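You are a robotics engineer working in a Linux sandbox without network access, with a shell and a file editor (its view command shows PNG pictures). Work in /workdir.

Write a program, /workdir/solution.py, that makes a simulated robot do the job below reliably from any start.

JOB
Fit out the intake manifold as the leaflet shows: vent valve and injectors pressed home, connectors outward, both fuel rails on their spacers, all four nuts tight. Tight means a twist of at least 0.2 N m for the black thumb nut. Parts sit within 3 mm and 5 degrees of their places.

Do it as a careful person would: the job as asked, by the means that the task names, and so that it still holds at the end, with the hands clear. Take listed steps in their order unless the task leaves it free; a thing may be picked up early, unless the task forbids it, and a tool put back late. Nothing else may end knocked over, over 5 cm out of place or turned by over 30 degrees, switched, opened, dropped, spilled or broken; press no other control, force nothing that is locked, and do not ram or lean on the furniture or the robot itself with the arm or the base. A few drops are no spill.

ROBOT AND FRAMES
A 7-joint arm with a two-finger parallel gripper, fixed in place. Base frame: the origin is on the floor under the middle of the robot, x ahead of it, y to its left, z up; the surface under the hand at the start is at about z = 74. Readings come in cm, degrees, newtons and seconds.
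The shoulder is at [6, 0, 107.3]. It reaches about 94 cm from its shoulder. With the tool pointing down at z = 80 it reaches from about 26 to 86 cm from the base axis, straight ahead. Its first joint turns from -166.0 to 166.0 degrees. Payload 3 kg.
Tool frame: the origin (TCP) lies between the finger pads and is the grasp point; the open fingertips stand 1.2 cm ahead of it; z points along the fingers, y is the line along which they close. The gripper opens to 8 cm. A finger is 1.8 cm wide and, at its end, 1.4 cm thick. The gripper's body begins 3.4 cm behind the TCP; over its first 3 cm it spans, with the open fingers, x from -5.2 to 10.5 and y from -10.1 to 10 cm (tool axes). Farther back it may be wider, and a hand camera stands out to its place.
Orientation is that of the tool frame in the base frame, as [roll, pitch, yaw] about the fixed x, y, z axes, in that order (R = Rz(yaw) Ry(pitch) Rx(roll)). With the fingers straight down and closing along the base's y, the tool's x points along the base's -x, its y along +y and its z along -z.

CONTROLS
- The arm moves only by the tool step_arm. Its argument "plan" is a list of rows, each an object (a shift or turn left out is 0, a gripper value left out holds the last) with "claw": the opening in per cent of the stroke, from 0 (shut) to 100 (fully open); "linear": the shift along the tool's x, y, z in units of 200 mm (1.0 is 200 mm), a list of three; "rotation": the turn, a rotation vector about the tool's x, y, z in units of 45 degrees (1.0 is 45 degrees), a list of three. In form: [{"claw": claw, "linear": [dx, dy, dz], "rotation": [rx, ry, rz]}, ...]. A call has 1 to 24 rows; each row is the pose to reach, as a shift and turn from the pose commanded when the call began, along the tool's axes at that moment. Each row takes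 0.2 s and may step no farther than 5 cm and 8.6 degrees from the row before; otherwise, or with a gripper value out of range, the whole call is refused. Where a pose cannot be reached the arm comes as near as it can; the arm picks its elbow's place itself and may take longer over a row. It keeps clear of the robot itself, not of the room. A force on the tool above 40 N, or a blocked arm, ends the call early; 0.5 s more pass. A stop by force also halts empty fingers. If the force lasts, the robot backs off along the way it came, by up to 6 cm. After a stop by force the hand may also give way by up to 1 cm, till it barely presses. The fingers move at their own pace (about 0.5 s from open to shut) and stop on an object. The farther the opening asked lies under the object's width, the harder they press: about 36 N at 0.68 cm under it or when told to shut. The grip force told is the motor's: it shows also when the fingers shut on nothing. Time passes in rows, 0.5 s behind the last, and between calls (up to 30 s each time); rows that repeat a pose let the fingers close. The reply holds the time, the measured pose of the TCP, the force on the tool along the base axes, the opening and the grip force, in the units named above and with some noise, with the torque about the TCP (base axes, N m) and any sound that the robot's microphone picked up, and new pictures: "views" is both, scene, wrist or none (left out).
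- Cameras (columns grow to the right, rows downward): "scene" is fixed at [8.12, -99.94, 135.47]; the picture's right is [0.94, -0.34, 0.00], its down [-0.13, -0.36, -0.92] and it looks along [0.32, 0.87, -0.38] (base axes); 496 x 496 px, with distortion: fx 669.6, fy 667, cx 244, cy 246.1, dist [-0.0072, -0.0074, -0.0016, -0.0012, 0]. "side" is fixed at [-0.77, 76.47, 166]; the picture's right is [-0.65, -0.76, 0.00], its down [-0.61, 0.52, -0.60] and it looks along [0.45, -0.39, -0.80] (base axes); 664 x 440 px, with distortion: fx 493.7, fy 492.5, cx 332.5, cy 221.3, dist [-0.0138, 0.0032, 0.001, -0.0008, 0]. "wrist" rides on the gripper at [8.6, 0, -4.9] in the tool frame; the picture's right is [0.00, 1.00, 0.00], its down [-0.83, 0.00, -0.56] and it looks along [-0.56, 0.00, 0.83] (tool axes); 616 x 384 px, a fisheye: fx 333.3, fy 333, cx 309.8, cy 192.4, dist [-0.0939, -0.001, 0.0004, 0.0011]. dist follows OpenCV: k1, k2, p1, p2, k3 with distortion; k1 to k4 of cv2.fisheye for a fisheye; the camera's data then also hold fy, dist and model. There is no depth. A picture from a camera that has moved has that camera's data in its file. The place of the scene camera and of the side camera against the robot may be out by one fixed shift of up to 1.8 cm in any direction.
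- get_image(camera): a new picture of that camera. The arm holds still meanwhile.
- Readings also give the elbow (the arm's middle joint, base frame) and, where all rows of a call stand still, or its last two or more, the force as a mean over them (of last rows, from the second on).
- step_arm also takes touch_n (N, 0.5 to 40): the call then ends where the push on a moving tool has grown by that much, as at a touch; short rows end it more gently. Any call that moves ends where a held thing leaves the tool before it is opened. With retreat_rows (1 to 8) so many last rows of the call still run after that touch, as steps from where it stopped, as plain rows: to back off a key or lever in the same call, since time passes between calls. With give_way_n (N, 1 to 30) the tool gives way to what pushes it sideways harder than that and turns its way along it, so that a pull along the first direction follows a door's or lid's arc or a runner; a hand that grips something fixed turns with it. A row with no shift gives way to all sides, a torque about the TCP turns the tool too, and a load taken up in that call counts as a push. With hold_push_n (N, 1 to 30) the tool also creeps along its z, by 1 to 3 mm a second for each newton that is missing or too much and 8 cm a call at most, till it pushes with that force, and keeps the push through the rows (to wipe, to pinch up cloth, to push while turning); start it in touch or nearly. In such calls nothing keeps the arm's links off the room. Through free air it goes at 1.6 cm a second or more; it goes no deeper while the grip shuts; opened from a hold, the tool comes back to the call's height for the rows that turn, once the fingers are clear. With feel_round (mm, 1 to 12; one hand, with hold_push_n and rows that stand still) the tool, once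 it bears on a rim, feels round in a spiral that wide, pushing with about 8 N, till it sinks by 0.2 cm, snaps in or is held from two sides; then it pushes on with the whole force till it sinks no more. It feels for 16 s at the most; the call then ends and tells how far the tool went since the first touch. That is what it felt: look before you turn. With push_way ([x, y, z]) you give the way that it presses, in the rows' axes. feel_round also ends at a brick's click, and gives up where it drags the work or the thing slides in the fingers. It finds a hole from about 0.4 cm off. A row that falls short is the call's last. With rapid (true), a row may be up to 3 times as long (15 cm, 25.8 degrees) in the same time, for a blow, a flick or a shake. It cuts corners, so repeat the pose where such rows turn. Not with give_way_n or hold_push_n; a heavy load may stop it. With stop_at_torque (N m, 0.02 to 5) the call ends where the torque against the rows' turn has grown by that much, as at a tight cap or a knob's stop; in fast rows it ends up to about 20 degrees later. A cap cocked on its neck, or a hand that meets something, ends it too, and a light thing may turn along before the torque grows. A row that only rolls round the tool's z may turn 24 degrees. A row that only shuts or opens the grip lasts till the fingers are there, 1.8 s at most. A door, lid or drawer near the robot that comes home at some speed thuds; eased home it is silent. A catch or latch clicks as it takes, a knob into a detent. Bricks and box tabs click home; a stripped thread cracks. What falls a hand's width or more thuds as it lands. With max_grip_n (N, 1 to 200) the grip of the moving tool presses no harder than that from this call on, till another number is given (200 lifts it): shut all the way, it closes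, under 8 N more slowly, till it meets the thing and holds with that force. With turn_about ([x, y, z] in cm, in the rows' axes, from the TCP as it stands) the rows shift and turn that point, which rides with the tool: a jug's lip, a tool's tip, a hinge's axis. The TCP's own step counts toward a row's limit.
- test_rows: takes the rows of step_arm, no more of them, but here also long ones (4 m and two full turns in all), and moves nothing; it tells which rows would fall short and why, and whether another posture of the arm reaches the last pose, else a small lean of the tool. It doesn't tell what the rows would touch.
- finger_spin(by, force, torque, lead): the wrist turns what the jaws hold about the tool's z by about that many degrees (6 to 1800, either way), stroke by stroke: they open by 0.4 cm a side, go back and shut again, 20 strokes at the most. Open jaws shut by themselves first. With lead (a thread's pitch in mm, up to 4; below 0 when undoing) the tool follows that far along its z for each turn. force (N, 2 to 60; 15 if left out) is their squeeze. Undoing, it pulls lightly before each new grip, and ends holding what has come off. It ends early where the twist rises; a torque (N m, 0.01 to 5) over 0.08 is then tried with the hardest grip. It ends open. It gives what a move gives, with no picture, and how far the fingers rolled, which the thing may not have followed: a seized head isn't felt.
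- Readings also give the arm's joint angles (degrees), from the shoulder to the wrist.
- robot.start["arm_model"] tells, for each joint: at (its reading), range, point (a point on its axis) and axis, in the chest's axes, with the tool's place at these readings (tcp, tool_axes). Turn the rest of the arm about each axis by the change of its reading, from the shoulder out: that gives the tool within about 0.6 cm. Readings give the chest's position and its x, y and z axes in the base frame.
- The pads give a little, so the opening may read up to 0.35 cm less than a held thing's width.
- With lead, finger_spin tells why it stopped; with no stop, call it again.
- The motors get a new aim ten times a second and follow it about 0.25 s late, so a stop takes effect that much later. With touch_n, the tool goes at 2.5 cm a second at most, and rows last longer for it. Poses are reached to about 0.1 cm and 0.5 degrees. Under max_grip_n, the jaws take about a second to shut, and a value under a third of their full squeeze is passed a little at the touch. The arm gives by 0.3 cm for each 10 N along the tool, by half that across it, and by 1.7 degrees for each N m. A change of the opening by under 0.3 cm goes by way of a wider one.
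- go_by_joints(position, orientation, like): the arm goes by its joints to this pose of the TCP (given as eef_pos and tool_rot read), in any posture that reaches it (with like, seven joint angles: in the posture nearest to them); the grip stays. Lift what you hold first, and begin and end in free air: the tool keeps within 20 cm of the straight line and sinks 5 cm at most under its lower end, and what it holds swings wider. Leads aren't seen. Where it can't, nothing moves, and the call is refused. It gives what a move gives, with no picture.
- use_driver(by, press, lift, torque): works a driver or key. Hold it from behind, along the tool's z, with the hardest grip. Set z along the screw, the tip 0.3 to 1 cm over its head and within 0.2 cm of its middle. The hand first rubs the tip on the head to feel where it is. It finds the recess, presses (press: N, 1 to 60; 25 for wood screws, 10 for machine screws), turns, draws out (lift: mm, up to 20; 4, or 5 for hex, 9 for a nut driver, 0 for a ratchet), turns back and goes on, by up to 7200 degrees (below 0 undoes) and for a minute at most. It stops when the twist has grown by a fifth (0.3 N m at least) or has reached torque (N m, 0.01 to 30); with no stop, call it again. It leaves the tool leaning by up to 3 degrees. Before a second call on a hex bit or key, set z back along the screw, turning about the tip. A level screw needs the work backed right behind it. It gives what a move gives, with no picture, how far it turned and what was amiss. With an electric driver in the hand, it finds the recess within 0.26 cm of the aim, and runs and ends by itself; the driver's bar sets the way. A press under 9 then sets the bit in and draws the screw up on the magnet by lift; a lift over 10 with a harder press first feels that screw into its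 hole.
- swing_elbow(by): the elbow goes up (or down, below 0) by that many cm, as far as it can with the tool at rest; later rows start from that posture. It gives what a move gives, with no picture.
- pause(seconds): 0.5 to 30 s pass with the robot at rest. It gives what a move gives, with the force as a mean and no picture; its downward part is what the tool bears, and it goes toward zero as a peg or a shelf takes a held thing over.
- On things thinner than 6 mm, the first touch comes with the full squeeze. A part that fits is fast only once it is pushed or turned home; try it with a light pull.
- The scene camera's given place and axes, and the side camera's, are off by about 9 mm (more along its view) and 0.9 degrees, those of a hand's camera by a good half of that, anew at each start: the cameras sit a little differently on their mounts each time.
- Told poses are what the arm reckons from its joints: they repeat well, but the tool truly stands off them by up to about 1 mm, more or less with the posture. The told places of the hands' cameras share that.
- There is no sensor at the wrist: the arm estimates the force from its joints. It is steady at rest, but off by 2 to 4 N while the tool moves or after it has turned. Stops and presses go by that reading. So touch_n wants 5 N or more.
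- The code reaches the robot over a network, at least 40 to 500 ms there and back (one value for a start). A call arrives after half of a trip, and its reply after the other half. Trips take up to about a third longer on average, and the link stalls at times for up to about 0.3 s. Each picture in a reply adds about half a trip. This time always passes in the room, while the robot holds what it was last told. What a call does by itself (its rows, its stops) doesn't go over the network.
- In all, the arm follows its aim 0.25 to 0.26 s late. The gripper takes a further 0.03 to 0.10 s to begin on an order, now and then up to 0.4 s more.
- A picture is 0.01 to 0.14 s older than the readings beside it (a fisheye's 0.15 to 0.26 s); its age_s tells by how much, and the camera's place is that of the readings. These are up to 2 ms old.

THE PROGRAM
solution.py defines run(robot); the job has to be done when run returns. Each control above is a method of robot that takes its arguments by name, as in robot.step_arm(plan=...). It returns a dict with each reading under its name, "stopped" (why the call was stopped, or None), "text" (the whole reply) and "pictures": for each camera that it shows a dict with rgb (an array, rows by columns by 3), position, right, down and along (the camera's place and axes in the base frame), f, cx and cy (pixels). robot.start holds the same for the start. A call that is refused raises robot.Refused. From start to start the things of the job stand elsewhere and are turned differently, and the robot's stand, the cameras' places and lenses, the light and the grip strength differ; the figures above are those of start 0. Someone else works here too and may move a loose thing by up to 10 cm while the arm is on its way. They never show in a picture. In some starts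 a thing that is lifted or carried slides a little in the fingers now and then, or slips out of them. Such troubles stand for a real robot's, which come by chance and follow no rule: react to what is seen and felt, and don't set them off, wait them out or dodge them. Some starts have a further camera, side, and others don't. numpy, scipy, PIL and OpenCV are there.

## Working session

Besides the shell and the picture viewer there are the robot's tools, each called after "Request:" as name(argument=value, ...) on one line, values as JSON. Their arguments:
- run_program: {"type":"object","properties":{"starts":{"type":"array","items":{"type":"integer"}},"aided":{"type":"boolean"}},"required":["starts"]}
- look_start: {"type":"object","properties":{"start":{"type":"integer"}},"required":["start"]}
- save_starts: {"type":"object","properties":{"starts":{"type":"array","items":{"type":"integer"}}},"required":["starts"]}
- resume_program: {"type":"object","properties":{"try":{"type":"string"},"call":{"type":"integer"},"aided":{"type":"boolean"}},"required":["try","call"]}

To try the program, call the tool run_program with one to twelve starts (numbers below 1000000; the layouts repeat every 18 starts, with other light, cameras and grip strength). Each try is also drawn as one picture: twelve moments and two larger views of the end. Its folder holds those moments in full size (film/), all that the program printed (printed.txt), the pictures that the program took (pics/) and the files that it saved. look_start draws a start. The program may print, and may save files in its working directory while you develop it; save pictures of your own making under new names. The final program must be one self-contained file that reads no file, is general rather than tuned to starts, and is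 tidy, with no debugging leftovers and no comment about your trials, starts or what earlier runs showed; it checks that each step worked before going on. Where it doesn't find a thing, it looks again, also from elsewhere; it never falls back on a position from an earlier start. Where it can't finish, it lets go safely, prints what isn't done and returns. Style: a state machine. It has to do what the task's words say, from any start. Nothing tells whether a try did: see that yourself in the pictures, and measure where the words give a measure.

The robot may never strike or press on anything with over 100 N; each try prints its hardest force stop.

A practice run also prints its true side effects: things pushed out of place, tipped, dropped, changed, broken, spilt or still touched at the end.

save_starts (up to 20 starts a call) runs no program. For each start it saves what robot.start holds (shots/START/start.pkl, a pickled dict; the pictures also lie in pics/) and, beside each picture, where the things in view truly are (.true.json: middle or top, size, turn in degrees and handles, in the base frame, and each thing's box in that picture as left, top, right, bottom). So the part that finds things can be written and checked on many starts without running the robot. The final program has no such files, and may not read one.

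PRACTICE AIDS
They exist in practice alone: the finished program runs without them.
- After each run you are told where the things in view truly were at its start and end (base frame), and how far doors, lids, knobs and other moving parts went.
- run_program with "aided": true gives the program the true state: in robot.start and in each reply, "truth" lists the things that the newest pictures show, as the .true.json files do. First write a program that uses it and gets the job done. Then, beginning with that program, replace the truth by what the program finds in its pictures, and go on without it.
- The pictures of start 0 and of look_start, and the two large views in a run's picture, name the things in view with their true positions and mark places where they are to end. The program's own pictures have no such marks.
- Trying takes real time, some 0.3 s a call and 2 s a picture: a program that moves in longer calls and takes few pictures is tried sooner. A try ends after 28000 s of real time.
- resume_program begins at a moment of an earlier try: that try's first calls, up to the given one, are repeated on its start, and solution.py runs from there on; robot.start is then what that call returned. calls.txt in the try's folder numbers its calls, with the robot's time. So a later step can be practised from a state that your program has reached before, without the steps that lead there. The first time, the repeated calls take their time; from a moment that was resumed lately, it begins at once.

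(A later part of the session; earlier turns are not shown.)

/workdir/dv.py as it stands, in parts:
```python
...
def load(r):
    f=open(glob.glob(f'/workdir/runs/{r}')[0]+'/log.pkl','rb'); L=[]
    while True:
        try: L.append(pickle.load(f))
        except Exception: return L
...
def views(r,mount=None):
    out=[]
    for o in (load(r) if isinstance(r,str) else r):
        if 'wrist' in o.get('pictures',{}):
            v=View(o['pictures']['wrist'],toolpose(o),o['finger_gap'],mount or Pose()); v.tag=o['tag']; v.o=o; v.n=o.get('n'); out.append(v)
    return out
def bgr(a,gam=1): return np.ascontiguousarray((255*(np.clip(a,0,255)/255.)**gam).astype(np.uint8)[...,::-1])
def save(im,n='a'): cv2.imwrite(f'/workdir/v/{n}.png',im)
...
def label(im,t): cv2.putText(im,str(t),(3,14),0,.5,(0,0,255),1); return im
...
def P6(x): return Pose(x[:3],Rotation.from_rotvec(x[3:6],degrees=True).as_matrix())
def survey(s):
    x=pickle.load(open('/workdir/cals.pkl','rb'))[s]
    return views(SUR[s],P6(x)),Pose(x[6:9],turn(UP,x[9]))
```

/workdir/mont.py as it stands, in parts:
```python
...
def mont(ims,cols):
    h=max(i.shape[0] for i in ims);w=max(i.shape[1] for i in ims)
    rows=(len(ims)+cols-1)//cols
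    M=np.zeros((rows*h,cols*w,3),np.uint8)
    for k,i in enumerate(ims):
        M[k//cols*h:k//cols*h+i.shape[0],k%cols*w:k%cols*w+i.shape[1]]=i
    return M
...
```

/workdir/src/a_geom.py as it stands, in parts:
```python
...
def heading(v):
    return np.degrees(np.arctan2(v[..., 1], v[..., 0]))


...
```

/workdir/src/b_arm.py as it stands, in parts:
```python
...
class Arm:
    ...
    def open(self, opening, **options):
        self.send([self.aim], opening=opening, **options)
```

```bash
cd /workdir && cat src/b_arm.py && cat ex/find.py && cat ex/dev.py
```

```text
# -------------------------------------------------------------------------------- arm

class Setback(Exception):
    """A step did not work out."""


class Kinematics:
    """The arm's chain, for many postures at a time. Angles are in degrees."""

    def __init__(self, start):
        model = start["arm_model"]
        chest = Pose(start["chest position"], np.array(start["chest axes"]).T)
        self.zero = np.array(model["at"])
        self.low, self.high = np.array(model["range"], float).T
        self.low[3] = 29.0  # the elbow is at full stretch here
        self.points = chest(model["point"])
        self.axes = unit(np.array(model["axis"]) @ chest.R.T)
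        self.tool = chest @ Pose(model["tcp"], Rotation.from_matrix(np.array(model["tool_axes"]).T).as_matrix())
        self.shoulder = self.points[0]
        self.cross = np.cross(np.eye(3), self.axes[:, None])

    def forward(self, q):
        """Tool positions and axes, and each joint's point and axis."""
        a = np.radians(np.atleast_2d(q) - self.zero)[:, :, None, None]
        steps = np.eye(3) + np.sin(a) * self.cross + (1 - np.cos(a)) * (self.cross @ self.cross)
        R, t, points, axes = np.tile(np.eye(3), (len(a), 1, 1)), 0, [], []
        for j in range(7):
            points.append(R @ self.points[j] + t)
            axes.append(R @ self.axes[j])
            R = R @ steps[:, j]
            t = points[j] - R @ self.points[j]
        return R @ self.tool.p + t, R @ self.tool.R, np.stack(points, 1), np.stack(axes, 1)

    def inverse(self, poses, seeds=None):
        """Postures for these poses, and how strained each is (infinite where out of reach)."""
        p, R = np.array([o.p for o in poses]), np.array([o.R for o in poses])
        if seeds is None:
            q = np.tile([0.0, 20, 0, 115, 0, 45, 0], (len(p), 1))
            q[:, 0] = heading(p - 20 * R[:, :, 2] - self.shoulder)
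            rest = np.swapaxes(self.forward(q)[1], 1, 2) @ R
            roll = np.degrees(np.arctan2(rest[:, 1, 0] - rest[:, 0, 1], rest[:, 0, 0] + rest[:, 1, 1]))
            middle = (self.low[6] + self.high[6]) / 2
            q[:, 6] = middle + wrap(roll - middle)
        else:
            q = np.array(np.broadcast_to(seeds, (len(p), 7)), float)
        ease = np.array([1, 1, 0.3, 1, 1, 1, 1.0])
        for _ in range(30):
            at, now, points, axes = self.forward(q)
            miss = np.c_[(p - at) / 30, Rotation.from_matrix(R @ np.swapaxes(now, 1, 2)).as_rotvec()]
            if np.abs(miss).max() < 2e-4:
                break
            J = np.concatenate([np.cross(axes, at[:, None] - points) / 30, axes], 2)
            A = np.swapaxes(J, 1, 2) @ (J * ease[:, None]) + 2e-4 * np.eye(6)
            step = np.degrees(ease * (J @ np.linalg.solve(A, miss[..., None]))[..., 0])
            q += step * np.minimum(1, 20 / (np.abs(step).max(1, keepdims=True) + 1e-9))
            q[:, 3] = np.maximum(q[:, 3], self.low[3])
        room = np.minimum(q - self.low, self.high - q)
        strain = np.sum(np.maximum(0, 1 - room / 30) ** 2, 1)
        return q, np.where((np.abs(miss).max(1) < 2e-3) & (room.min(1) > 6), strain, np.inf)


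class Arm:
    """Sends the tool along poses given in the base frame, and keeps the latest readings."""

    def __init__(self, robot):
        self.robot = robot
        self.chain = Kinematics(robot.start)
        self.mount = Pose()
        self.read(robot.start)
        self.aim = self.pose

    def read(self, reply):
        self.pose = Pose(reply["eef_pos"], Rotation.from_euler("xyz", reply["tool_rot"], degrees=True).as_matrix())
        self.joints = np.array(reply["joint angles"], float)
        self.force = np.array(reply.get("mean force", reply["wrist_force"]), float)
        self.torque = np.array(reply["torque"], float)
        self.gap = reply["finger_gap"]
        self.squeeze = reply["grip_force"]
        self.stopped = reply["stopped"]
        self.text = reply["text"]
        picture = reply.get("pictures", {}).get("wrist")
        self.view = View(picture, self.pose, self.gap, self.mount) if picture else None

    def call(self, control, **arguments):
        """Any control that leaves the tool at a pose of its own choosing."""
        self.read(getattr(self.robot, control)(**arguments))
        self.aim = self.pose

    def picture(self):
        if self.view is None:
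            picture = self.robot.get_image(camera="wrist")["pictures"]["wrist"]
            self.view = View(picture, self.pose, self.gap, self.mount)
        return self.view

    def send(self, rows, opening=None, look=False, **options):
        """One row for each pose. Tells whether all rows ran."""
        while rows:
            count = len(rows) if len(rows) <= 24 else min(24, len(rows) - 3)
            batch, rows, start = rows[:count], rows[count:], self.aim
            plan = [{"linear": (start.local(o.p) / 20).round(6).tolist(),
                     "rotation": (rotvec(start.R.T @ o.R) / 45).round(6).tolist()} for o in batch]
            if opening is not None:
                plan[0]["claw"] = float(np.clip(opening / 8 * 100, 0, 100))
            self.read(self.robot.step_arm(plan=plan, views="wrist" if look and not rows else "none", **options))
            self.aim = batch[-1]
            if "hold_push_n" in options or "give_way_n" in options or self.aim.apart(self.pose)[0] > 1.5:
                self.aim = self.pose
            if self.stopped:
                self.aim = self.pose
                if "row's line" in self.stopped:
                    line = [a.toward(b, np.clip((self.pose.p - a.p) @ (b.p - a.p) / (norm(b.p - a.p) ** 2 + 1e-9), 0, 1))
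                            for a, b in zip([start] + batch, batch)]
                    self.aim = min(line, key=lambda o: norm(o.p - self.pose.p))
                return False
        return True

    def move(self, *poses, step=4.5, rest=0, **options):
        """Straight from pose to pose, by step cm a row at the most, then so many rows at rest."""
        rows, last = [], self.aim
        for pose in poses:
            distance, degrees = last.apart(pose)
            count = int(np.ceil(max(distance / step, degrees / 8.3, 1e-6)))
            rows += [last.toward(pose, (k + 1) / count) for k in range(count)]
            last = pose
        return self.send(rows + [last] * rest, **options)

    def glide(self, path, rest=0, **options):
        """Along a finely divided path, easing in and out."""
        path = [self.aim] + path
        cost = [max(d / 4.7, a / 8.2) for d, a in (a.apart(b) for a, b in zip(path, path[1:]))]
        done = np.r_[0, np.cumsum(np.array(cost) + 1e-9)]
        pace = np.r_[0.55, np.ones(max(0, int(np.ceil(done[-1] - 1.35)))), 0.6, 0.2]
        marks = np.interp(np.cumsum(pace) / pace.sum() * done[-1], done, np.arange(len(path)))
        rows = [path[int(m)].toward(path[min(int(m) + 1, len(path) - 1)], m % 1) for m in marks[:-1]]
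        return self.send(rows + [path[-1]] * (1 + rest), **options)

    def grip(self, force=200, **options):
        self.send([self.aim], opening=0, max_grip_n=force, **options)

    def open(self, opening, **options):
        self.send([self.aim], opening=opening, **options)


BENCH_Z = 74.0
PORTS = np.array([[u, v, 6.5] for v in (-10.2, 10.2) for u in (-16.65, -5.55, 5.55, 16.65)])
VENT = np.array([6.0, 0.0, 10.5])

def overhead(view, centre, half, cell):
    s = np.arange(-round(half / cell), round(half / cell) + 1) * cell
    points = centre + s[None, :, None] * EX + s[:, None, None] * EY
    return view.sample(view.project(points)), points

def ring_response(rgb, cell):
    grey = cv2.GaussianBlur(rgb.min(2), (0, 0), 0.12 / cell)
    hole = cv2.GaussianBlur(rgb.max(2), (0, 0), 0.2 / cell)
    rim = np.sort([np.roll(grey, np.round(d[1::-1] * 0.95 / cell).astype(int), (0, 1)) for d in circle(12)], 0)[2]
    return (rim - hole) / (rim + hole + 30)

def find_manifold(view):
    z = BENCH_Z + PORTS[0, 2]
    eye = view.pose.p
    rgb, points = overhead(view, view.at_height(view.centre, z), 60, 0.2)
    r = ring_response(rgb, 0.2)
    peaks = (r == maximum_filter(r, 9)) & (r > 0.1)
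    spots = points[peaks][np.argsort(-r[peaks])[:45]]
    spots = (spots[:, 0] - eye[0]) + 1j * (spots[:, 1] - eye[1])
    model = PORTS[:, 0] + 1j * PORTS[:, 1]
    best = (0, None)
    for a, b in itertools.permutations(spots, 2):
        for i, j in ((0, 6), (1, 7), (2, 4), (3, 5), (0, 3)):
            k = (b - a) / (model[j] - model[i])
            if abs(abs(k) - 1) < 0.12:
                gaps = np.abs((a + k * (model - model[i]))[:, None] - spots)
                score = np.sum(np.maximum(0, 1 - (gaps.min(1) / 1.0) ** 2))
                if score > best[0]:
                    best = (score, gaps.min(1) < 1.0, gaps.argmin(1))
    if best[0] < 4.6:
        return None
    _, seen, which = best
    k, c = np.linalg.lstsq(np.c_[model[seen], np.ones(seen.sum())], spots[which[seen]], rcond=None)[0]
    origin = eye + np.array([c.real, c.imag, z - eye[2]]) / abs(k) - PORTS[0, 2] * UP
    poses = [Pose(origin, turn(UP, np.degrees(np.angle(k)) + half)) for half in (0, 180)]
    sc=[ring_response(overhead(view, o(VENT), 2.0, 0.1)[0], 0.1)[12:-12, 12:-12].max() for o in poses]
    print('manifold',round(best[0],1),origin.round(1),np.round(sc,2),file=LOG)
    return poses[int(np.argmax(sc))]
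import pickle, time as _time, sys as _sys
LOG=open('log.txt','w',buffering=1)
class Rec:
    def __init__(s,robot):
        s.r=robot; s.start=robot.start; s.Refused=robot.Refused; s.f=open('log.pkl','wb'); s.n=0; s.tag=''; s.t0=_time.time(); s.last=robot.start; s.truth=robot.start.get('truth')
        pickle.dump(dict(robot.start,tag='start',n=0),s.f)
    def __getattr__(s,name):
        fn=getattr(s.r,name)
        def call(**a):
            t=_time.time(); o=fn(**a); s.n+=1
            if o.get('truth'): s.truth=o['truth']
            if 'eef_pos' in o: s.last=o
            d=dict(o,tag=s.tag,n=s.n,call=name,args=a)
            for k in ('eef_pos','tool_rot','finger_gap','joint angles'): d.setdefault(k,s.last[k])
            pickle.dump(d,s.f); s.f.flush()
            x={k:v for k,v in a.items() if k not in('plan','views','position','orientation','like')}
            if 'eef_pos' in o:
                print('  #%d %s%s%s %s t=%.0f/%.0f(%.1f) p=%s F=%s gap=%.2f/%.0f %s'%(s.n,'' if name=='step_arm' else name,len(a.get('plan',[])) or '','P' if o.get('pictures') else '',x or '',o['time_s'],_time.time()-s.t0,_time.time()-t,o['eef_pos'],o['wrist_force'],o['finger_gap'],o['grip_force'],(o['stopped'] or '')[:70]),
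                 {k:v for k,v in o.items() if k not in KN and not k.startswith('stopped')} or '',file=LOG)
            else: print('  #%d %s %s'%(s.n,name,o['text'][:200] if name!='get_image' else ''),file=LOG)
            return o
        return call
KN=['stopped', 'text', 'time_s', 'eef_pos', 'tool_rot', 'wrist_force', 'torque', 'finger_gap', 'grip_force', 'joint angles', 'elbow', "joints allow a turn about the tool's z of", 'chest position', 'chest axes', 'truth', 'pictures', 'tag','mean force']
def jpath(arm,goal):
    q,st=arm.chain.inverse([goal])
    if not np.isfinite(st[0]): print('unreachable',goal.p,q,file=LOG); return None
    p,R,_,_=arm.chain.forward(np.linspace(arm.joints,q[0],30)[1:-1])
    z=np.linspace(arm.aim.p[2],goal.p[2],30)[1:-1]; p[:,2]=np.maximum(p[:,2],z)
    arm.want=q[0]
    return [Pose(a,b) for a,b in zip(p,R)]+[goal]
def go(arm,goal,**kw):
    path=jpath(arm,goal)
    if path:
        arm.glide(path,**kw); print('    q',arm.joints,arm.want.round(0),np.round(goal.apart(arm.pose),2),file=LOG)
    return path
def tru(robot,name,near):
    l=[t for t in robot.truth or [] if name in t['name']]
    if l:
        t=min(l,key=lambda t:norm(np.array(t['centre'])-near)); print('    truth',t['name'],t['centre'],t['yaw'],t['tilt'],t['foot_top_z'],file=LOG); return np.array(t['centre'])
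```

```bash
cd /workdir && cat dv.py && cat g5.py && cat tr.py && cat mont.py && cat ex/e3.py && cat ex/e4.py
```

```text
"""dev helpers: load logs as Views using the src modules"""
import sys,glob,pickle,types,os,cv2,numpy as np
from mont import mont
np.set_printoptions(precision=2,suppress=True,linewidth=170)
S=types.ModuleType('S'); sys.modules['S']=S; S.LOG=sys.stdout
for f in sorted(glob.glob('/workdir/src/*.py')): exec(compile(open(f).read(),f,'exec'),S.__dict__)
globals().update({k:v for k,v in S.__dict__.items() if not k.startswith('__')})
def load(r):
    f=open(glob.glob(f'/workdir/runs/{r}')[0]+'/log.pkl','rb'); L=[]
    while True:
        try: L.append(pickle.load(f))
        except Exception: return L
def toolpose(o): return Pose(o['eef_pos'],Rotation.from_euler('xyz',o['tool_rot'],degrees=True).as_matrix())
def views(r,mount=None):
    out=[]
    for o in (load(r) if isinstance(r,str) else r):
        if 'wrist' in o.get('pictures',{}):
            v=View(o['pictures']['wrist'],toolpose(o),o['finger_gap'],mount or Pose()); v.tag=o['tag']; v.o=o; v.n=o.get('n'); out.append(v)
    return out
def bgr(a,gam=1): return np.ascontiguousarray((255*(np.clip(a,0,255)/255.)**gam).astype(np.uint8)[...,::-1])
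def save(im,n='a'): cv2.imwrite(f'/workdir/v/{n}.png',im)
def plane(v,c,w,h,res,ex,ey,grid=0,gam=0.7):
    u=(np.arange(int(w/res)+1)*res-w/2); t=(np.arange(int(h/res)+1)*res-h/2)
    im=bgr(v.sample(v.project(np.array(c)+u[None,:,None]*np.array(ex)+t[:,None,None]*np.array(ey))),gam)
    if grid:
        for a in np.arange(-int(w/2/grid),int(w/2/grid)+1)*grid:
            for b in np.arange(-int(h/2/grid),int(h/2/grid)+1)*grid:
                cv2.circle(im,(int(round((a+w/2)/res)),int(round((b+h/2)/res))),2 if a==0 or b==0 else 1,(255,0,255),-1)
    return im
def label(im,t): cv2.putText(im,str(t),(3,14),0,.5,(0,0,255),1); return im
SUR={int(d.split('start')[1]):os.path.basename(d) for d in glob.glob('/workdir/runs/00[56]_start*')}
SUR=dict(sorted(SUR.items()))
def P6(x): return Pose(x[:3],Rotation.from_rotvec(x[3:6],degrees=True).as_matrix())
def survey(s):
    x=pickle.load(open('/workdir/cals.pkl','rb'))[s]
    return views(SUR[s],P6(x)),Pose(x[6:9],turn(UP,x[9]))
from dv import *
exec(open('ex/find.py').read(),S.__dict__); S.LOG=open('/dev/null','w')
def ring(v,X,ro=1.2,win=1.4):
    res=0.07; rgb,pts=S.overhead(v,X,win+1.3,res); g=rgb.mean(2)
    u=np.arange(-17,18)*res; r=np.hypot(u[:,None],u[None]); T=((r>0.62)*1.).astype(np.float32); M=((r<0.5)|((r>0.85)&(r<1.12))).astype(np.float32)
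    c=cv2.matchTemplate(g,T,cv2.TM_CCOEFF_NORMED,mask=M); c[~np.isfinite(c)]=0
    j,i=np.unravel_index(c.argmax(),c.shape); sc=c[j,i]; C=pts[j+17,i+17].copy(); d=circle(48)
    for it in range(3):
        rr=ro+np.arange(-16,17)*0.02
        I=cv2.GaussianBlur(v.sample(v.project(C+d[:,None]*rr[None,:,None])).mean(2),(9,1),2)
        D=-(I[:,2:]-I[:,:-2]); k=D[:,1:-1].argmax(1)+1; n=np.arange(48)
        y0,y1,y2=D[n,k-1],D[n,k],D[n,k+1]; ok=(y1>=y0)&(y1>=y2)&(y1>3)
        e=rr[1:-1][k]+0.02*np.clip(0.5*(y0-y2)/(y0-2*y1+y2-1e-9),-1,1)-ro
        w=ok*np.minimum(y1,12)/12; A=np.c_[d[:,:2],np.ones(48)]; x=np.zeros(3)
        for s in (0.15,0.08,0.04,0.03,0.03):
            ww=w/(1+((e-A@x)/s)**2); x=np.linalg.solve(A.T@(A*ww[:,None])+np.diag([1e-3,1e-3,3]),A.T@(ww*e))
        C[:2]+=x[:2]
    return C,sc,ww.sum()/48,x[2]
def P6(x): return Pose(x[:3],Rotation.from_rotvec(x[3:6],degrees=True).as_matrix())
def geom(g): return np.array([[u*g[0],v*g[1],6.5] for v in(-1,1) for u in(-1.5,-.5,.5,1.5)]+[[g[2],0,g[3]]])
g=np.array([11.176,10.2,6,10.5]); D={}
for s,r in SUR.items():
    V=[v for v in views(r) if v.tag not in('shut',)]; M=S.find_manifold([v for v in V if v.tag=='scan2'][0])
    x=np.r_[np.zeros(6),M.p,heading(M.R[:,0])]
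    for rep in range(3):
        P=Pose(x[6:9],turn(UP,x[9]))(geom(g)); obs=[]
        for v in V:
            v.remount(P6(x)); o=[]
            for k,X in enumerate(P):
                u=v.project(X)
                if not(15<u[0]<600 and 15<u[1]<300) or unit(v.pose.p-X)[2]<0.6: continue
                C,sc,q,dr=ring(v,X,win=2 if rep==0 else .5)
                if sc>0.8 and q>0.4: o.append((k,v.project(C)))
            if o: obs.append((v,[a for a,b in o],np.array([b for a,b in o])))
        def res(x,obs=obs,g=g,e=np.zeros(3)):
            P=Pose(x[6:9],turn(UP,x[9]))(geom(g)); m=P6(x); out=[]
            for v,k,u in obs: v.remount(m); out.append((v.project(P[k])-v.centre)*(1+e[2])+v.centre+e[:2]-u)
            return np.concatenate(out).ravel()
        r=least_squares(res,x,loss='soft_l1',f_scale=0.4); x=r.x
    for v in V: v.rgb=None; v.o=None
    D[s]=(x,res)
    print(s,len(r.fun)//2,x,np.sqrt(np.mean(r.fun**2)).round(2),np.median(abs(r.fun)).round(2))
def outer(p):
    out=[]
    for s,(x,res) in D.items():
        r=least_squares(lambda y:res(y,g=p[:4],e=np.r_[0,0,p[4]]),x,loss='soft_l1',f_scale=0.4); out.append(r.fun); X[s]=r.x
    return np.concatenate(out)
X={}
#r=least_squares(outer,np.r_[g,0.001],diff_step=1e-3,loss='soft_l1',f_scale=0.4,max_nfev=5); print(r.x.tolist())
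pickle.dump({s:d[0] for s,d in D.items()},open('cals.pkl','wb'))
import json,glob
def truth(s):
    out={}
    for f in glob.glob(f'shots/{s}/pics/*.true.json'):
        for t in json.load(open(f))['things']:
            out[(t['name'],tuple(t['centre']))]=t
    return sorted(out.values(),key=lambda t:t['name'])
if __name__=='__main__':
  for s in range(18):
    print('start',s)
    d={}
    for t in truth(s):
        d.setdefault(t['name'],[]).append(t)
    for n,l in d.items():
        if 'inj' in n or 'fuel rail' in n: print('  ',n[5:9],' '.join('(%.0f,%.0f,%.1f y%d t%d)'%(*t['centre'],t['yaw'],t['tilt']) for t in l))
        else: print('  ',n,' '.join('(%.0f,%.0f,%.1f%s)'%(*t['centre'],' t%d'%t['tilt'] if t['tilt'] else '') for t in l))
  print({t['name']:t['size'] for s in range(18) for t in truth(s)})
import pickle,cv2,numpy as np,sys
def mont(ims,cols):
    h=max(i.shape[0] for i in ims);w=max(i.shape[1] for i in ims)
    rows=(len(ims)+cols-1)//cols
    M=np.zeros((rows*h,cols*w,3),np.uint8)
    for k,i in enumerate(ims):
        M[k//cols*h:k//cols*h+i.shape[0],k%cols*w:k%cols*w+i.shape[1]]=i
    return M
if __name__=='__main__':
  for cam in ['side','scene','wrist']:
    for g in range(2):
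        ims=[]
        for s in range(9*g,9*g+9):
            d=pickle.load(open(f'shots/{s}/start.pkl','rb'))
            im=d['pictures'][cam]['rgb'][:,:,::-1].copy()
            cv2.putText(im,str(s),(5,25),0,1,(0,0,255),2)
            ims.append(im)
        cv2.imwrite(f'v/{cam}{g}.png',mont(ims,3))
def run(robot):
    robot=Rec(robot); arm=Arm(robot); sh=arm.chain.shoulder
    h0=heading(arm.pose.p-sh)
    for az in sorted([0,40,-40],key=lambda a:abs(a-h0)):
        t=level(sh)+turn(UP,az)@EX*50+BENCH_Z*UP
        robot.tag='scan'; go(arm,viewpoint(t,50,az,15),look=True,rest=1)
        M=find_manifold(arm.view)
        if M: break
    else: return
    robot.tag='scan2'; go(arm,viewpoint(M.p,46,heading(M.p-sh),10),look=True,rest=1); M=find_manifold(arm.view) or M
    c=M([0,0,6.5]); az=heading(c-sh); fw=heading(M.R[:,1])
    if M.R[:,1]@(c-sh)<0: print('FLIPPED',file=LOG); M=M@Pose(R=turn(UP,180)); fw=heading(M.R[:,1])
    for i,(yaw,lean,d) in enumerate([(az-80,25,34),(az+85,25,34),(az+165,15,36),(fw,45,32)]):
        robot.tag='cal%d'%i; go(arm,viewpoint(c,d,yaw,lean),look=True,rest=1)
    for i,(u,v) in enumerate([(-12,-12),(-35,-5),(-28,22),(0,20),(28,22),(38,-5),(14,-12)]):
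        t=M([u,v,0]); r=norm(level(t-sh))
        for lean in (8,15,25,35,45):
            robot.tag='sur%d'%i
            if go(arm,viewpoint(t,38,heading(t-sh),lean),look=True,rest=1): break
    robot.tag='shut'; arm.grip(look=True)
import os
def run(robot):
    robot=Rec(robot); arm=Arm(robot); D=hand_down(0)
    def P(x,y,z,R=D): return Pose([x,y,z],R)
    def T(t): robot.tag=t; print(t,file=LOG)
    if os.getcwd().endswith('start0'):
        T('rail1'); go(arm,viewpoint(np.array([74,-10.5,75.5]),16,-90,20),look=True,rest=1)
        T('rail2'); go(arm,viewpoint(np.array([73,-12.5,75.5]),19,-150,45),look=True,rest=1)
        T('up'); go(arm,P(79.86,-3.08,88))
        T('v1'); arm.move(P(79.86,-3.08,84),opening=3.6,look=True,rest=1)
        R=hand_down(-70)
        go(arm,P(79.86,-3.08,82,R))
        T('v2'); arm.move(P(79.86,-3.08,77.2,R),look=True,rest=1,step=1.5)
        T('v3'); arm.grip(15); arm.move(P(79.86,-3.08,92,R),look=True,max_grip_n=200)
        R=hand_down(0); go(arm,P(50.96,18.12,95,R))
        T('v4'); arm.move(P(50.96,18.12,88.6,R),look=True,rest=2,step=2)
        T('vin')
        for z in np.arange(87.6,85.3,-0.2):
            arm.move(P(50.96,18.12,z,R),rest=2)
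            if arm.force[2]>25: break
        T('v5'); arm.open(3.6,look=True)
        T('v6'); arm.move(P(50.96,18.12,93,R),look=True,rest=1)
        T('v7'); go(arm,viewpoint(np.array([50.96,18.12,85]),17,0,55),look=True,rest=1)
        T('touch'); go(arm,P(50.96,6,92,hand_down(90)),opening=0)
        arm.move(P(50.96,6,85.5,hand_down(90)))
        for z in np.arange(85,83,-0.2):
            arm.move(P(50.96,6,z,hand_down(90)),rest=2)
            if arm.force[2]>8: break
        arm.move(P(50.96,6,93,hand_down(90)))
        T('edge'); go(arm,viewpoint(np.array([50.96,4.5,83]),22,0,50),opening=8,look=True,rest=1)
    else:
        go(arm,P(65.6,-3.35,82),opening=3.4); arm.move(P(65.6,-3.35,76.8),step=1.5); arm.grip(15)
        arm.move(P(65.6,-3.35,94),P(58.8,12.95,94)); T('s1'); arm.move(P(58.8,12.95,92),look=True,rest=1); tru(robot,'spacer',arm.pose.p)
        arm.move(P(58.8,12.95,85.3),touch_n=7,look=True); tru(robot,'spacer',arm.pose.p)
        arm.open(4.2); arm.move(P(58.8,12.95,94))
        T('n0'); go(arm,viewpoint(np.array([58.8,-25.4,75]),16,-20,62),look=True,rest=1)
        T('n1'); go(arm,P(58.8,-25.4,79),look=True,rest=1); arm.move(P(58.8,-25.4,75.7),step=1); arm.grip(15)
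        T('n2'); arm.move(P(58.8,-25.4,94),look=True); c=tru(robot,'nut',arm.pose.p); d=arm.aim.p-c
        x,y=58.8+d[0],12.95+d[1]
        arm.move(P(x,y,94)); T('n3'); arm.move(P(x,y,91.2),look=True,rest=1); tru(robot,'nut',arm.pose.p)
        T('n4'); arm.move(P(x,y,87),touch_n=6,step=0.2,look=True); tru(robot,'nut',arm.pose.p)
        for i in range(4):
            T('spin'); arm.call('finger_spin',by=1800,force=15,torque=0.3,lead=1.0); print(arm.text,file=LOG)
            T('n5'); arm.picture(); tru(robot,'nut',arm.pose.p)
            if 'twist' in arm.text.lower() and 'no stop' not in arm.text and i>0: break
```

View /workdir/start0/pics/000_side.png

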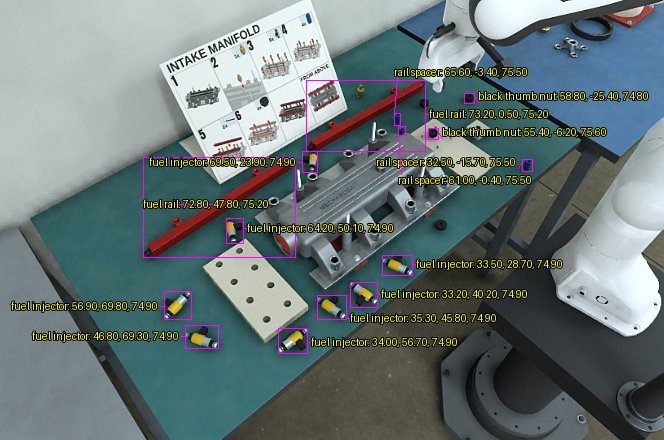

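```bash
cd /workdir && python tr.py && cat > g7.py <<'E'
from dv import *
V,M=survey(int(sys.argv[1]))
save(mont([label(bgr(v.rgb,0.8),v.tag) for v in V if v.tag[:3] in('sur','shu') or v.tag=='scan2'],3))
E
python g7.py 1
```

```text
start 0
   black thumb nut (55,-6,75.6) (59,-25,74.8)
   inje (33,40,74.9 y-81 t90) (34,57,74.9 y0 t90) (35,46,74.9 y102 t90) (57,70,74.9 y-165 t90) (34,29,74.9 y109 t90) (64,50,74.9 y67 t90) (47,69,74.9 y120 t90) (70,24,74.9 y46 t90)
   rail (73,48,75.2 y-88 t0) (73,0,75.2 y-92 t0)
   rail spacer (54,2,75.5) (66,-3,75.5) (32,-16,75.5) (61,-0,75.5)
start 1
   black thumb nut (26,29,74.8) (43,10,74.8)
   inje (18,39,74.9 y15 t90) (32,62,76.9 y32 t23) (4,72,74.9 y2 t90) (21,77,74.9 y7 t90) (13,67,74.9 y131 t90) (29,72,74.9 y134 t90) (9,47,74.9 y-53 t90) (41,79,74.9 y-91 t90)
   rail (39,70,75.2 y-45 t0) (74,35,75.2 y-45 t0)
   rail spacer (64,4,75.5) (69,25,74.8 t90) (70,18,75.5) (50,7,75.5)
start 2
   black thumb nut (91,14,74.8) (51,10,74.8) (66,-3,74.8)
   inje (36,68,74.9 y92 t90) (31,61,74.9 y121 t90) (22,49,74.9 y-48 t90) (19,39,74.9 y76 t90) (15,47,74.9 y-104 t90) (33,24,74.9 y111 t90) (46,60,74.9 y94 t90) (20,56,74.9 y82 t90)
   rail (58,60,75.2 y-43 t0) (90,28,75.2 y-46 t0)
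   rail spacer (56,4,75.5) (61,3,75.5) (60,-2,75.5)
start 3
   black thumb nut (19,-74,74.8) (27,-67,74.8)
   inje (40,-8,74.9 y77 t90) (56,-15,74.9 y150 t90) (43,-50,74.9 y-49 t90) (59,-23,74.9 y120 t90) (46,-12,74.9 y13 t90) (52,-39,74.9 y154 t90) (68,-45,74.9 y-29 t90) (59,-34,74.9 y-172 t90)
   rail (56,-46,75.2 y-135 t0) (24,-78,75.2 y-136 t0)
   rail spacer (3,-43,75.5) (-12,-65,75.5) (2,-82,75.5) (-10,-56,75.5)
start 4
   black thumb nut (76,24,74.8) (44,10,74.8)
   inje (33,25,74.9 y57 t90) (15,60,74.9 y29 t90) (25,44,74.9 y96 t90) (22,31,74.9 y41 t90) (37,58,74.9 y-177 t90) (54,58,74.9 y-53 t90) (15,40,74.9 y-20 t90) (42,74,74.9 y100 t90)
   rail (42,60,75.2 y132 t0) (80,30,75.2 y-44 t0)
   rail spacer (54,5,75.5) (69,9,76.3) (39,14,75.5) (73,28,75.5)
start 5
   black thumb nut (75,7,75.6) (40,15,74.8)
   inje (36,23,74.9 y-146 t90) (18,57,74.9 y-30 t90) (16,54,74.9 y-131 t90) (38,58,74.9 y32 t90) (31,65,74.9 y142 t90) (18,37,74.9 y37 t90) (43,56,74.9 y62 t90) (10,48,74.9 y-75 t90)
   rail (43,68,75.2 y-44 t0) (76,29,75.2 y-45 t0)
   rail spacer (63,-7,75.5) (49,5,75.5) (71,-7,75.5) (66,11,74.8 t90)
start 6
   black thumb nut (23,-6,74.8) (22,-17,74.8)
   inje (26,27,74.9 y-174 t90) (24,48,74.9 y65 t90) (20,29,74.9 y67 t90) (33,37,75.5 y-106 t58) (46,57,74.9 y-143 t90) (57,20,74.9 y162 t90) (55,56,74.9 y-73 t90) (49,40,76.8 y-174 t27)
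   rail (63,37,75.2 y-91 t0) (61,-8,75.2 y-89 t0)
   rail spacer (56,6,75.5) (55,-21,75.5) (55,11,75.5) (43,-11,76.3)
start 7
   black thumb nut (62,25,75.6) (47,6,74.8)
   inje (-5,69,74.9 y-32 t90) (6,75,74.9 y137 t90) (10,47,74.9 y-179 t90) (12,44,74.9 y157 t90) (18,36,74.9 y-21 t90) (0,52,74.9 y134 t90) (22,77,75.7 y-46 t90) (23,67,75.5 y-20 t58)
   rail (29,77,75.2 y-56 t0) (66,41,75.2 y-45 t0)
   rail spacer (76,45,75.5) (58,30,76.3) (49,62,75.5) (53,6,75.5)
start 8
   black thumb nut (42,8,74.8) (66,-6,75.6)
   inje (27,47,74.9 y-142 t90) (39,53,74.9 y-175 t90) (20,43,74.9 y143 t90) (35,16,74.9 y74 t90) (18,29,74.9 y87 t90) (55,38,74.9 y-170 t90) (46,44,74.9 y-34 t90) (26,57,74.9 y30 t90)
   rail (54,48,75.2 y-45 t0) (85,16,75.2 y-44 t0)
   rail spacer (88,-3,75.5) (82,9,75.5) (64,28,75.5) (79,14,75.5)
start 9
   black thumb nut (40,14,74.8) (47,8,74.8)
   inje (14,42,74.9 y66 t90) (23,31,74.9 y176 t90) (38,62,74.9 y-114 t90) (17,36,74.9 y21 t90) (12,57,74.9 y117 t90) (21,66,74.9 y153 t90) (48,53,74.9 y51 t90) (46,74,74.9 y42 t90)
   rail (46,63,75.2 y-45 t0) (78,30,75.2 y-45 t0)
   rail spacer (59,39,75.5) (65,18,76.3) (85,31,75.5) (85,12,75.5)
start 10
   black thumb nut (66,-60,74.8) (68,-47,74.8)
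   inje (48,24,74.9 y100 t90) (58,22,74.9 y51 t90) (66,3,74.9 y131 t90) (41,15,74.9 y169 t90) (41,1,74.9 y163 t90) (89,7,74.9 y-20 t90) (70,23,74.9 y84 t90) (38,6,74.9 y-5 t90)
   rail (76,9,75.2 y-94 t0) (76,-49,75.2 y-90 t0)
   rail spacer (39,-29,75.5) (45,-54,76.3) (59,-42,75.5) (56,-72,75.5)
start 11
   black thumb nut (30,-58,74.8) (10,-44,74.8)
   inje (84,16,74.9 y-77 t90) (62,16,74.9 y13 t90) (88,7,74.9 y-67 t90) (66,-0,77.3 y-69 t0) (60,8,75.5 y162 t58) (50,-1,74.9 y175 t90) (81,-8,74.9 y-52 t90) (77,22,74.9 y39 t90)
   rail (86,-16,75.2 y48 t0) (48,-52,75.2 y-134 t0)
   rail spacer (40,-36,75.5) (37,-13,75.5) (19,-26,75.5) (30,-38,76.3)
start 12
   black thumb nut (62,-5,74.8) (53,-5,74.8)
   inje (15,30,74.9 y140 t90) (32,61,74.9 y56 t90) (22,32,76.9 y129 t23) (4,44,74.9 y167 t90) (15,60,74.9 y-130 t90) (7,62,74.9 y117 t90) (14,37,74.9 y-106 t90) (43,54,75.4 y100 t66)
   rail (41,63,75.2 y-47 t0) (77,22,75.2 y138 t0)
   rail spacer (62,15,76.3) (66,-4,75.5) (67,14,76.3) (59,6,76.3)
start 13
   black thumb nut (36,-17,74.8) (64,-34,74.8)
   inje (36,3,74.9 y-178 t90) (33,14,74.9 y1 t90) (66,11,74.9 y63 t90) (34,29,74.9 y12 t90) (62,30,74.9 y-21 t90) (67,4,74.9 y-11 t90) (80,21,74.9 y7 t90) (64,18,74.9 y70 t90)
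   rail (72,17,75.2 y-90 t0) (72,-36,75.2 y-91 t0)
   rail spacer (67,-23,75.5) (41,-48,75.5) (47,-28,75.5) (51,-33,76.3)
start 14
   black thumb nut (85,10,74.8) (76,18,74.8)
   inje (32,17,74.9 y160 t90) (10,34,74.9 y-167 t90) (14,49,74.9 y-111 t90) (18,30,74.9 y62 t90) (36,43,76.8 y173 t26) (28,58,74.9 y128 t90) (25,26,74.9 y141 t90) (40,50,74.9 y32 t90)
   rail (48,55,75.2 y-49 t0) (84,20,75.2 y-47 t0)
   rail spacer (73,22,75.5) (54,-4,75.5) (65,4,75.5) (67,8,75.5)
start 15
   black thumb nut (64,-59,74.8) (64,-48,74.8)
   inje (35,-5,74.9 y166 t90) (45,22,74.9 y-8 t90) (55,22,74.9 y-97 t90) (32,6,74.9 y20 t90) (34,-15,74.9 y-57 t90) (65,2,74.9 y77 t90) (66,-5,74.9 y-40 t90) (66,11,74.9 y-122 t90)
   rail (74,-1,75.2 y-89 t0) (73,-48,75.2 y94 t0)
   rail spacer (36,-33,75.5) (50,-48,76.3) (36,-59,75.5) (33,-41,75.5)
start 16
   black thumb nut (59,0,74.8) (47,8,74.8)
   inje (39,18,74.9 y-90 t90) (50,54,74.9 y118 t90) (32,28,74.9 y-37 t90) (31,23,74.9 y-168 t90) (27,29,75.7 y140 t90) (31,56,74.9 y156 t90) (18,43,74.9 y-45 t90) (57,43,74.9 y-137 t90)
   rail (50,60,75.2 y137 t0) (88,18,75.2 y-49 t0)
   rail spacer (78,-2,76.3) (82,-24,75.5) (67,-11,75.5) (89,-6,75.5)
start 17
   black thumb nut (64,-32,74.8) (60,-38,74.8)
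   inje (59,27,74.9 y84 t90) (33,13,75.5 y-172 t58) (32,32,74.9 y71 t90) (64,49,74.9 y39 t90) (53,43,74.9 y112 t90) (83,33,74.9 y-48 t90) (63,37,74.9 y1 t90) (65,27,74.9 y-2 t90)
   rail (72,27,75.2 y-90 t0) (72,-17,75.2 y-91 t0)
   rail spacer (66,-22,75.5) (66,1,75.5) (34,-26,75.5) (66,-27,75.5)
{'black thumb nut': [2.6, 2.6, 1.7], 'fuel injector': [1.9, 3.6, 6.6], 'fuel rail': [42.2, 4.5, 2.4], 'rail spacer': [1.6, 1.6, 3.0]}
```

View /workdir/v/a.png

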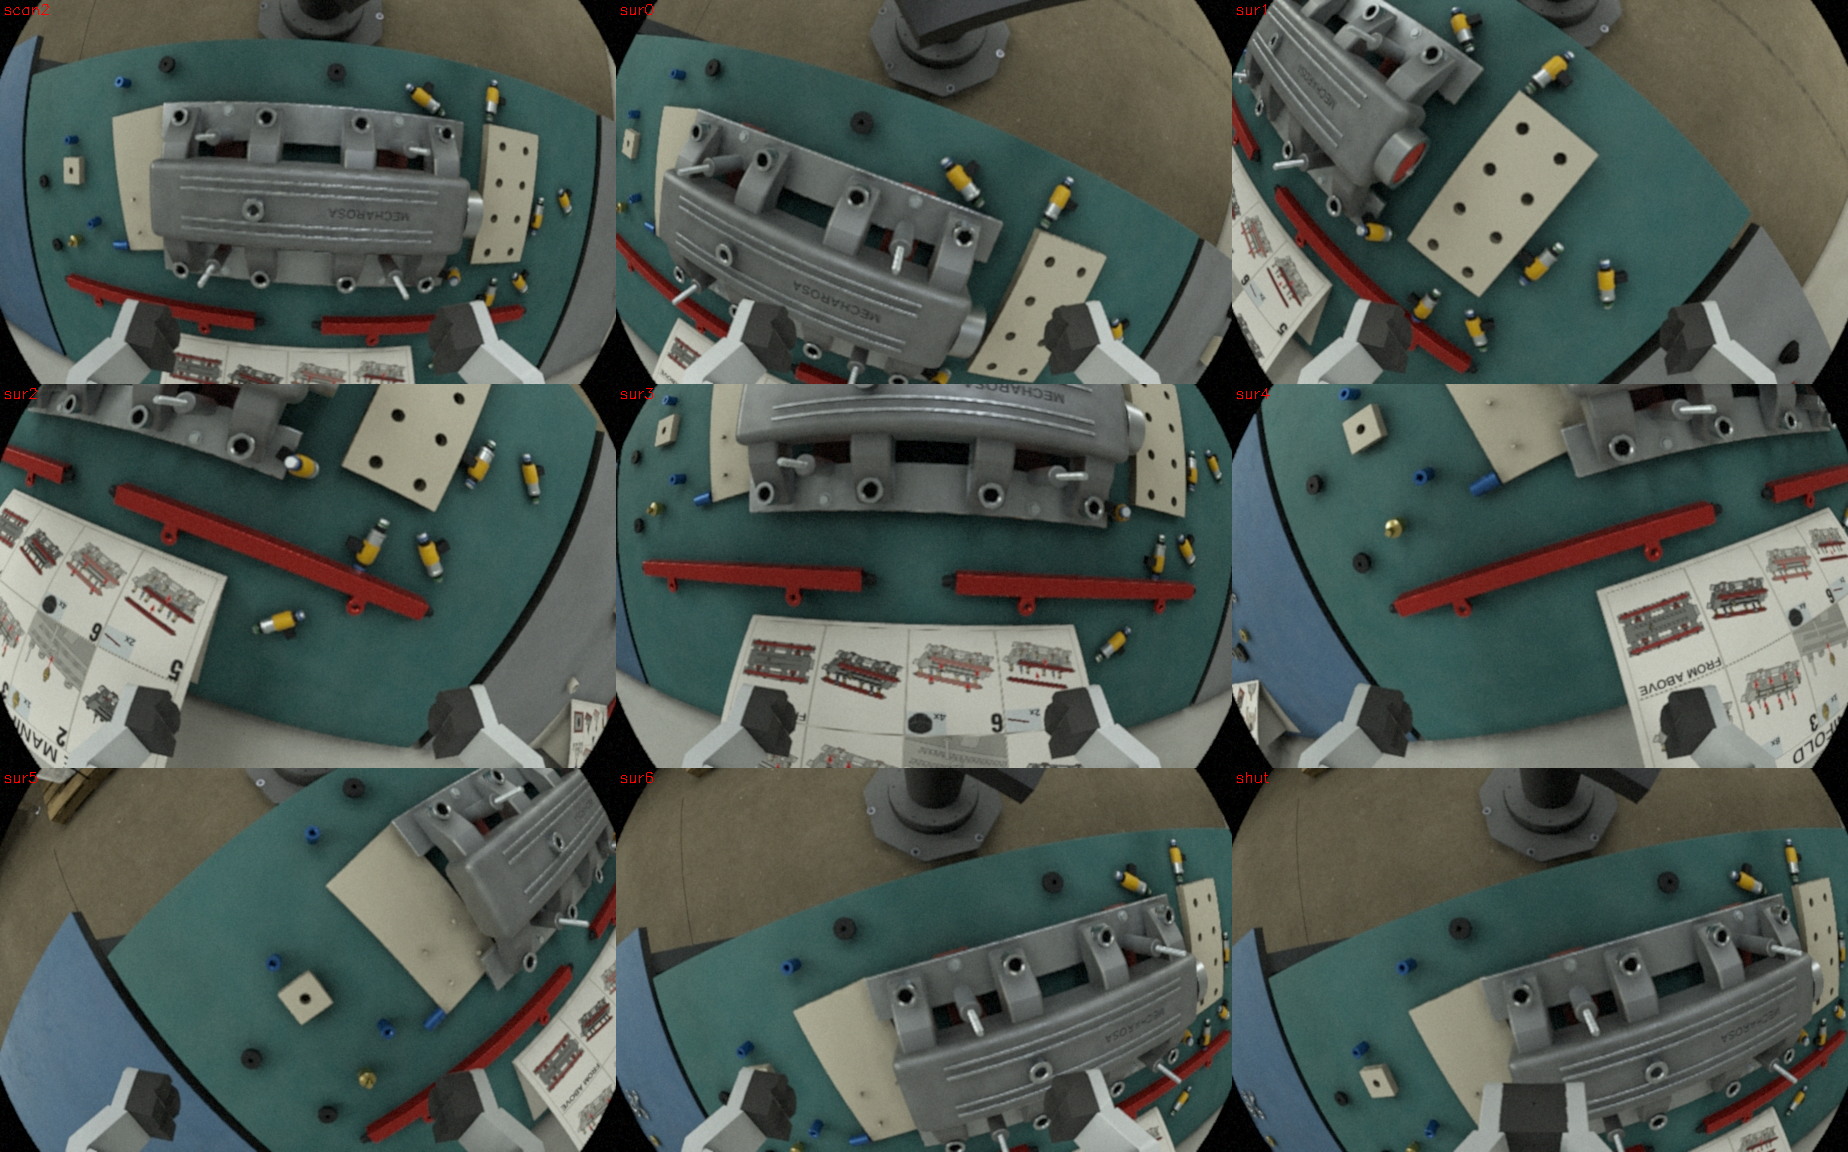

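```bash
cd /workdir && cat > g8.py <<'E'
from dv import *
V,M=survey(0)
x=pickle.load(open('cals.pkl','rb'))[0]
W=views('007_start0',P6(x))+views('007_start18')
print([v.tag for v in W],M.p,heading(M.R[:,0]))
ims=[label(bgr(v.rgb,0.8),v.tag) for v in W if v.tag in('v7','edge','n3')]+[label(bgr(v.rgb,0.8),v.tag) for v in V if v.tag in('cal3',)]
save(cv2.resize(mont(ims,2),None,fx=1.4,fy=1.4,interpolation=cv2.INTER_CUBIC))
E
python g8.py
```

```text
['start', 'rail1', 'v1', 'v2', 'v3', 'v4', 'v5', 'v6', 'v7', 'start', 's1', 's1', 'n0', 'n1', 'n2', 'n3', 'n4', 'n5', 'n5', 'n5'] [50.95 24.13 73.76] -89.8512170317016
```

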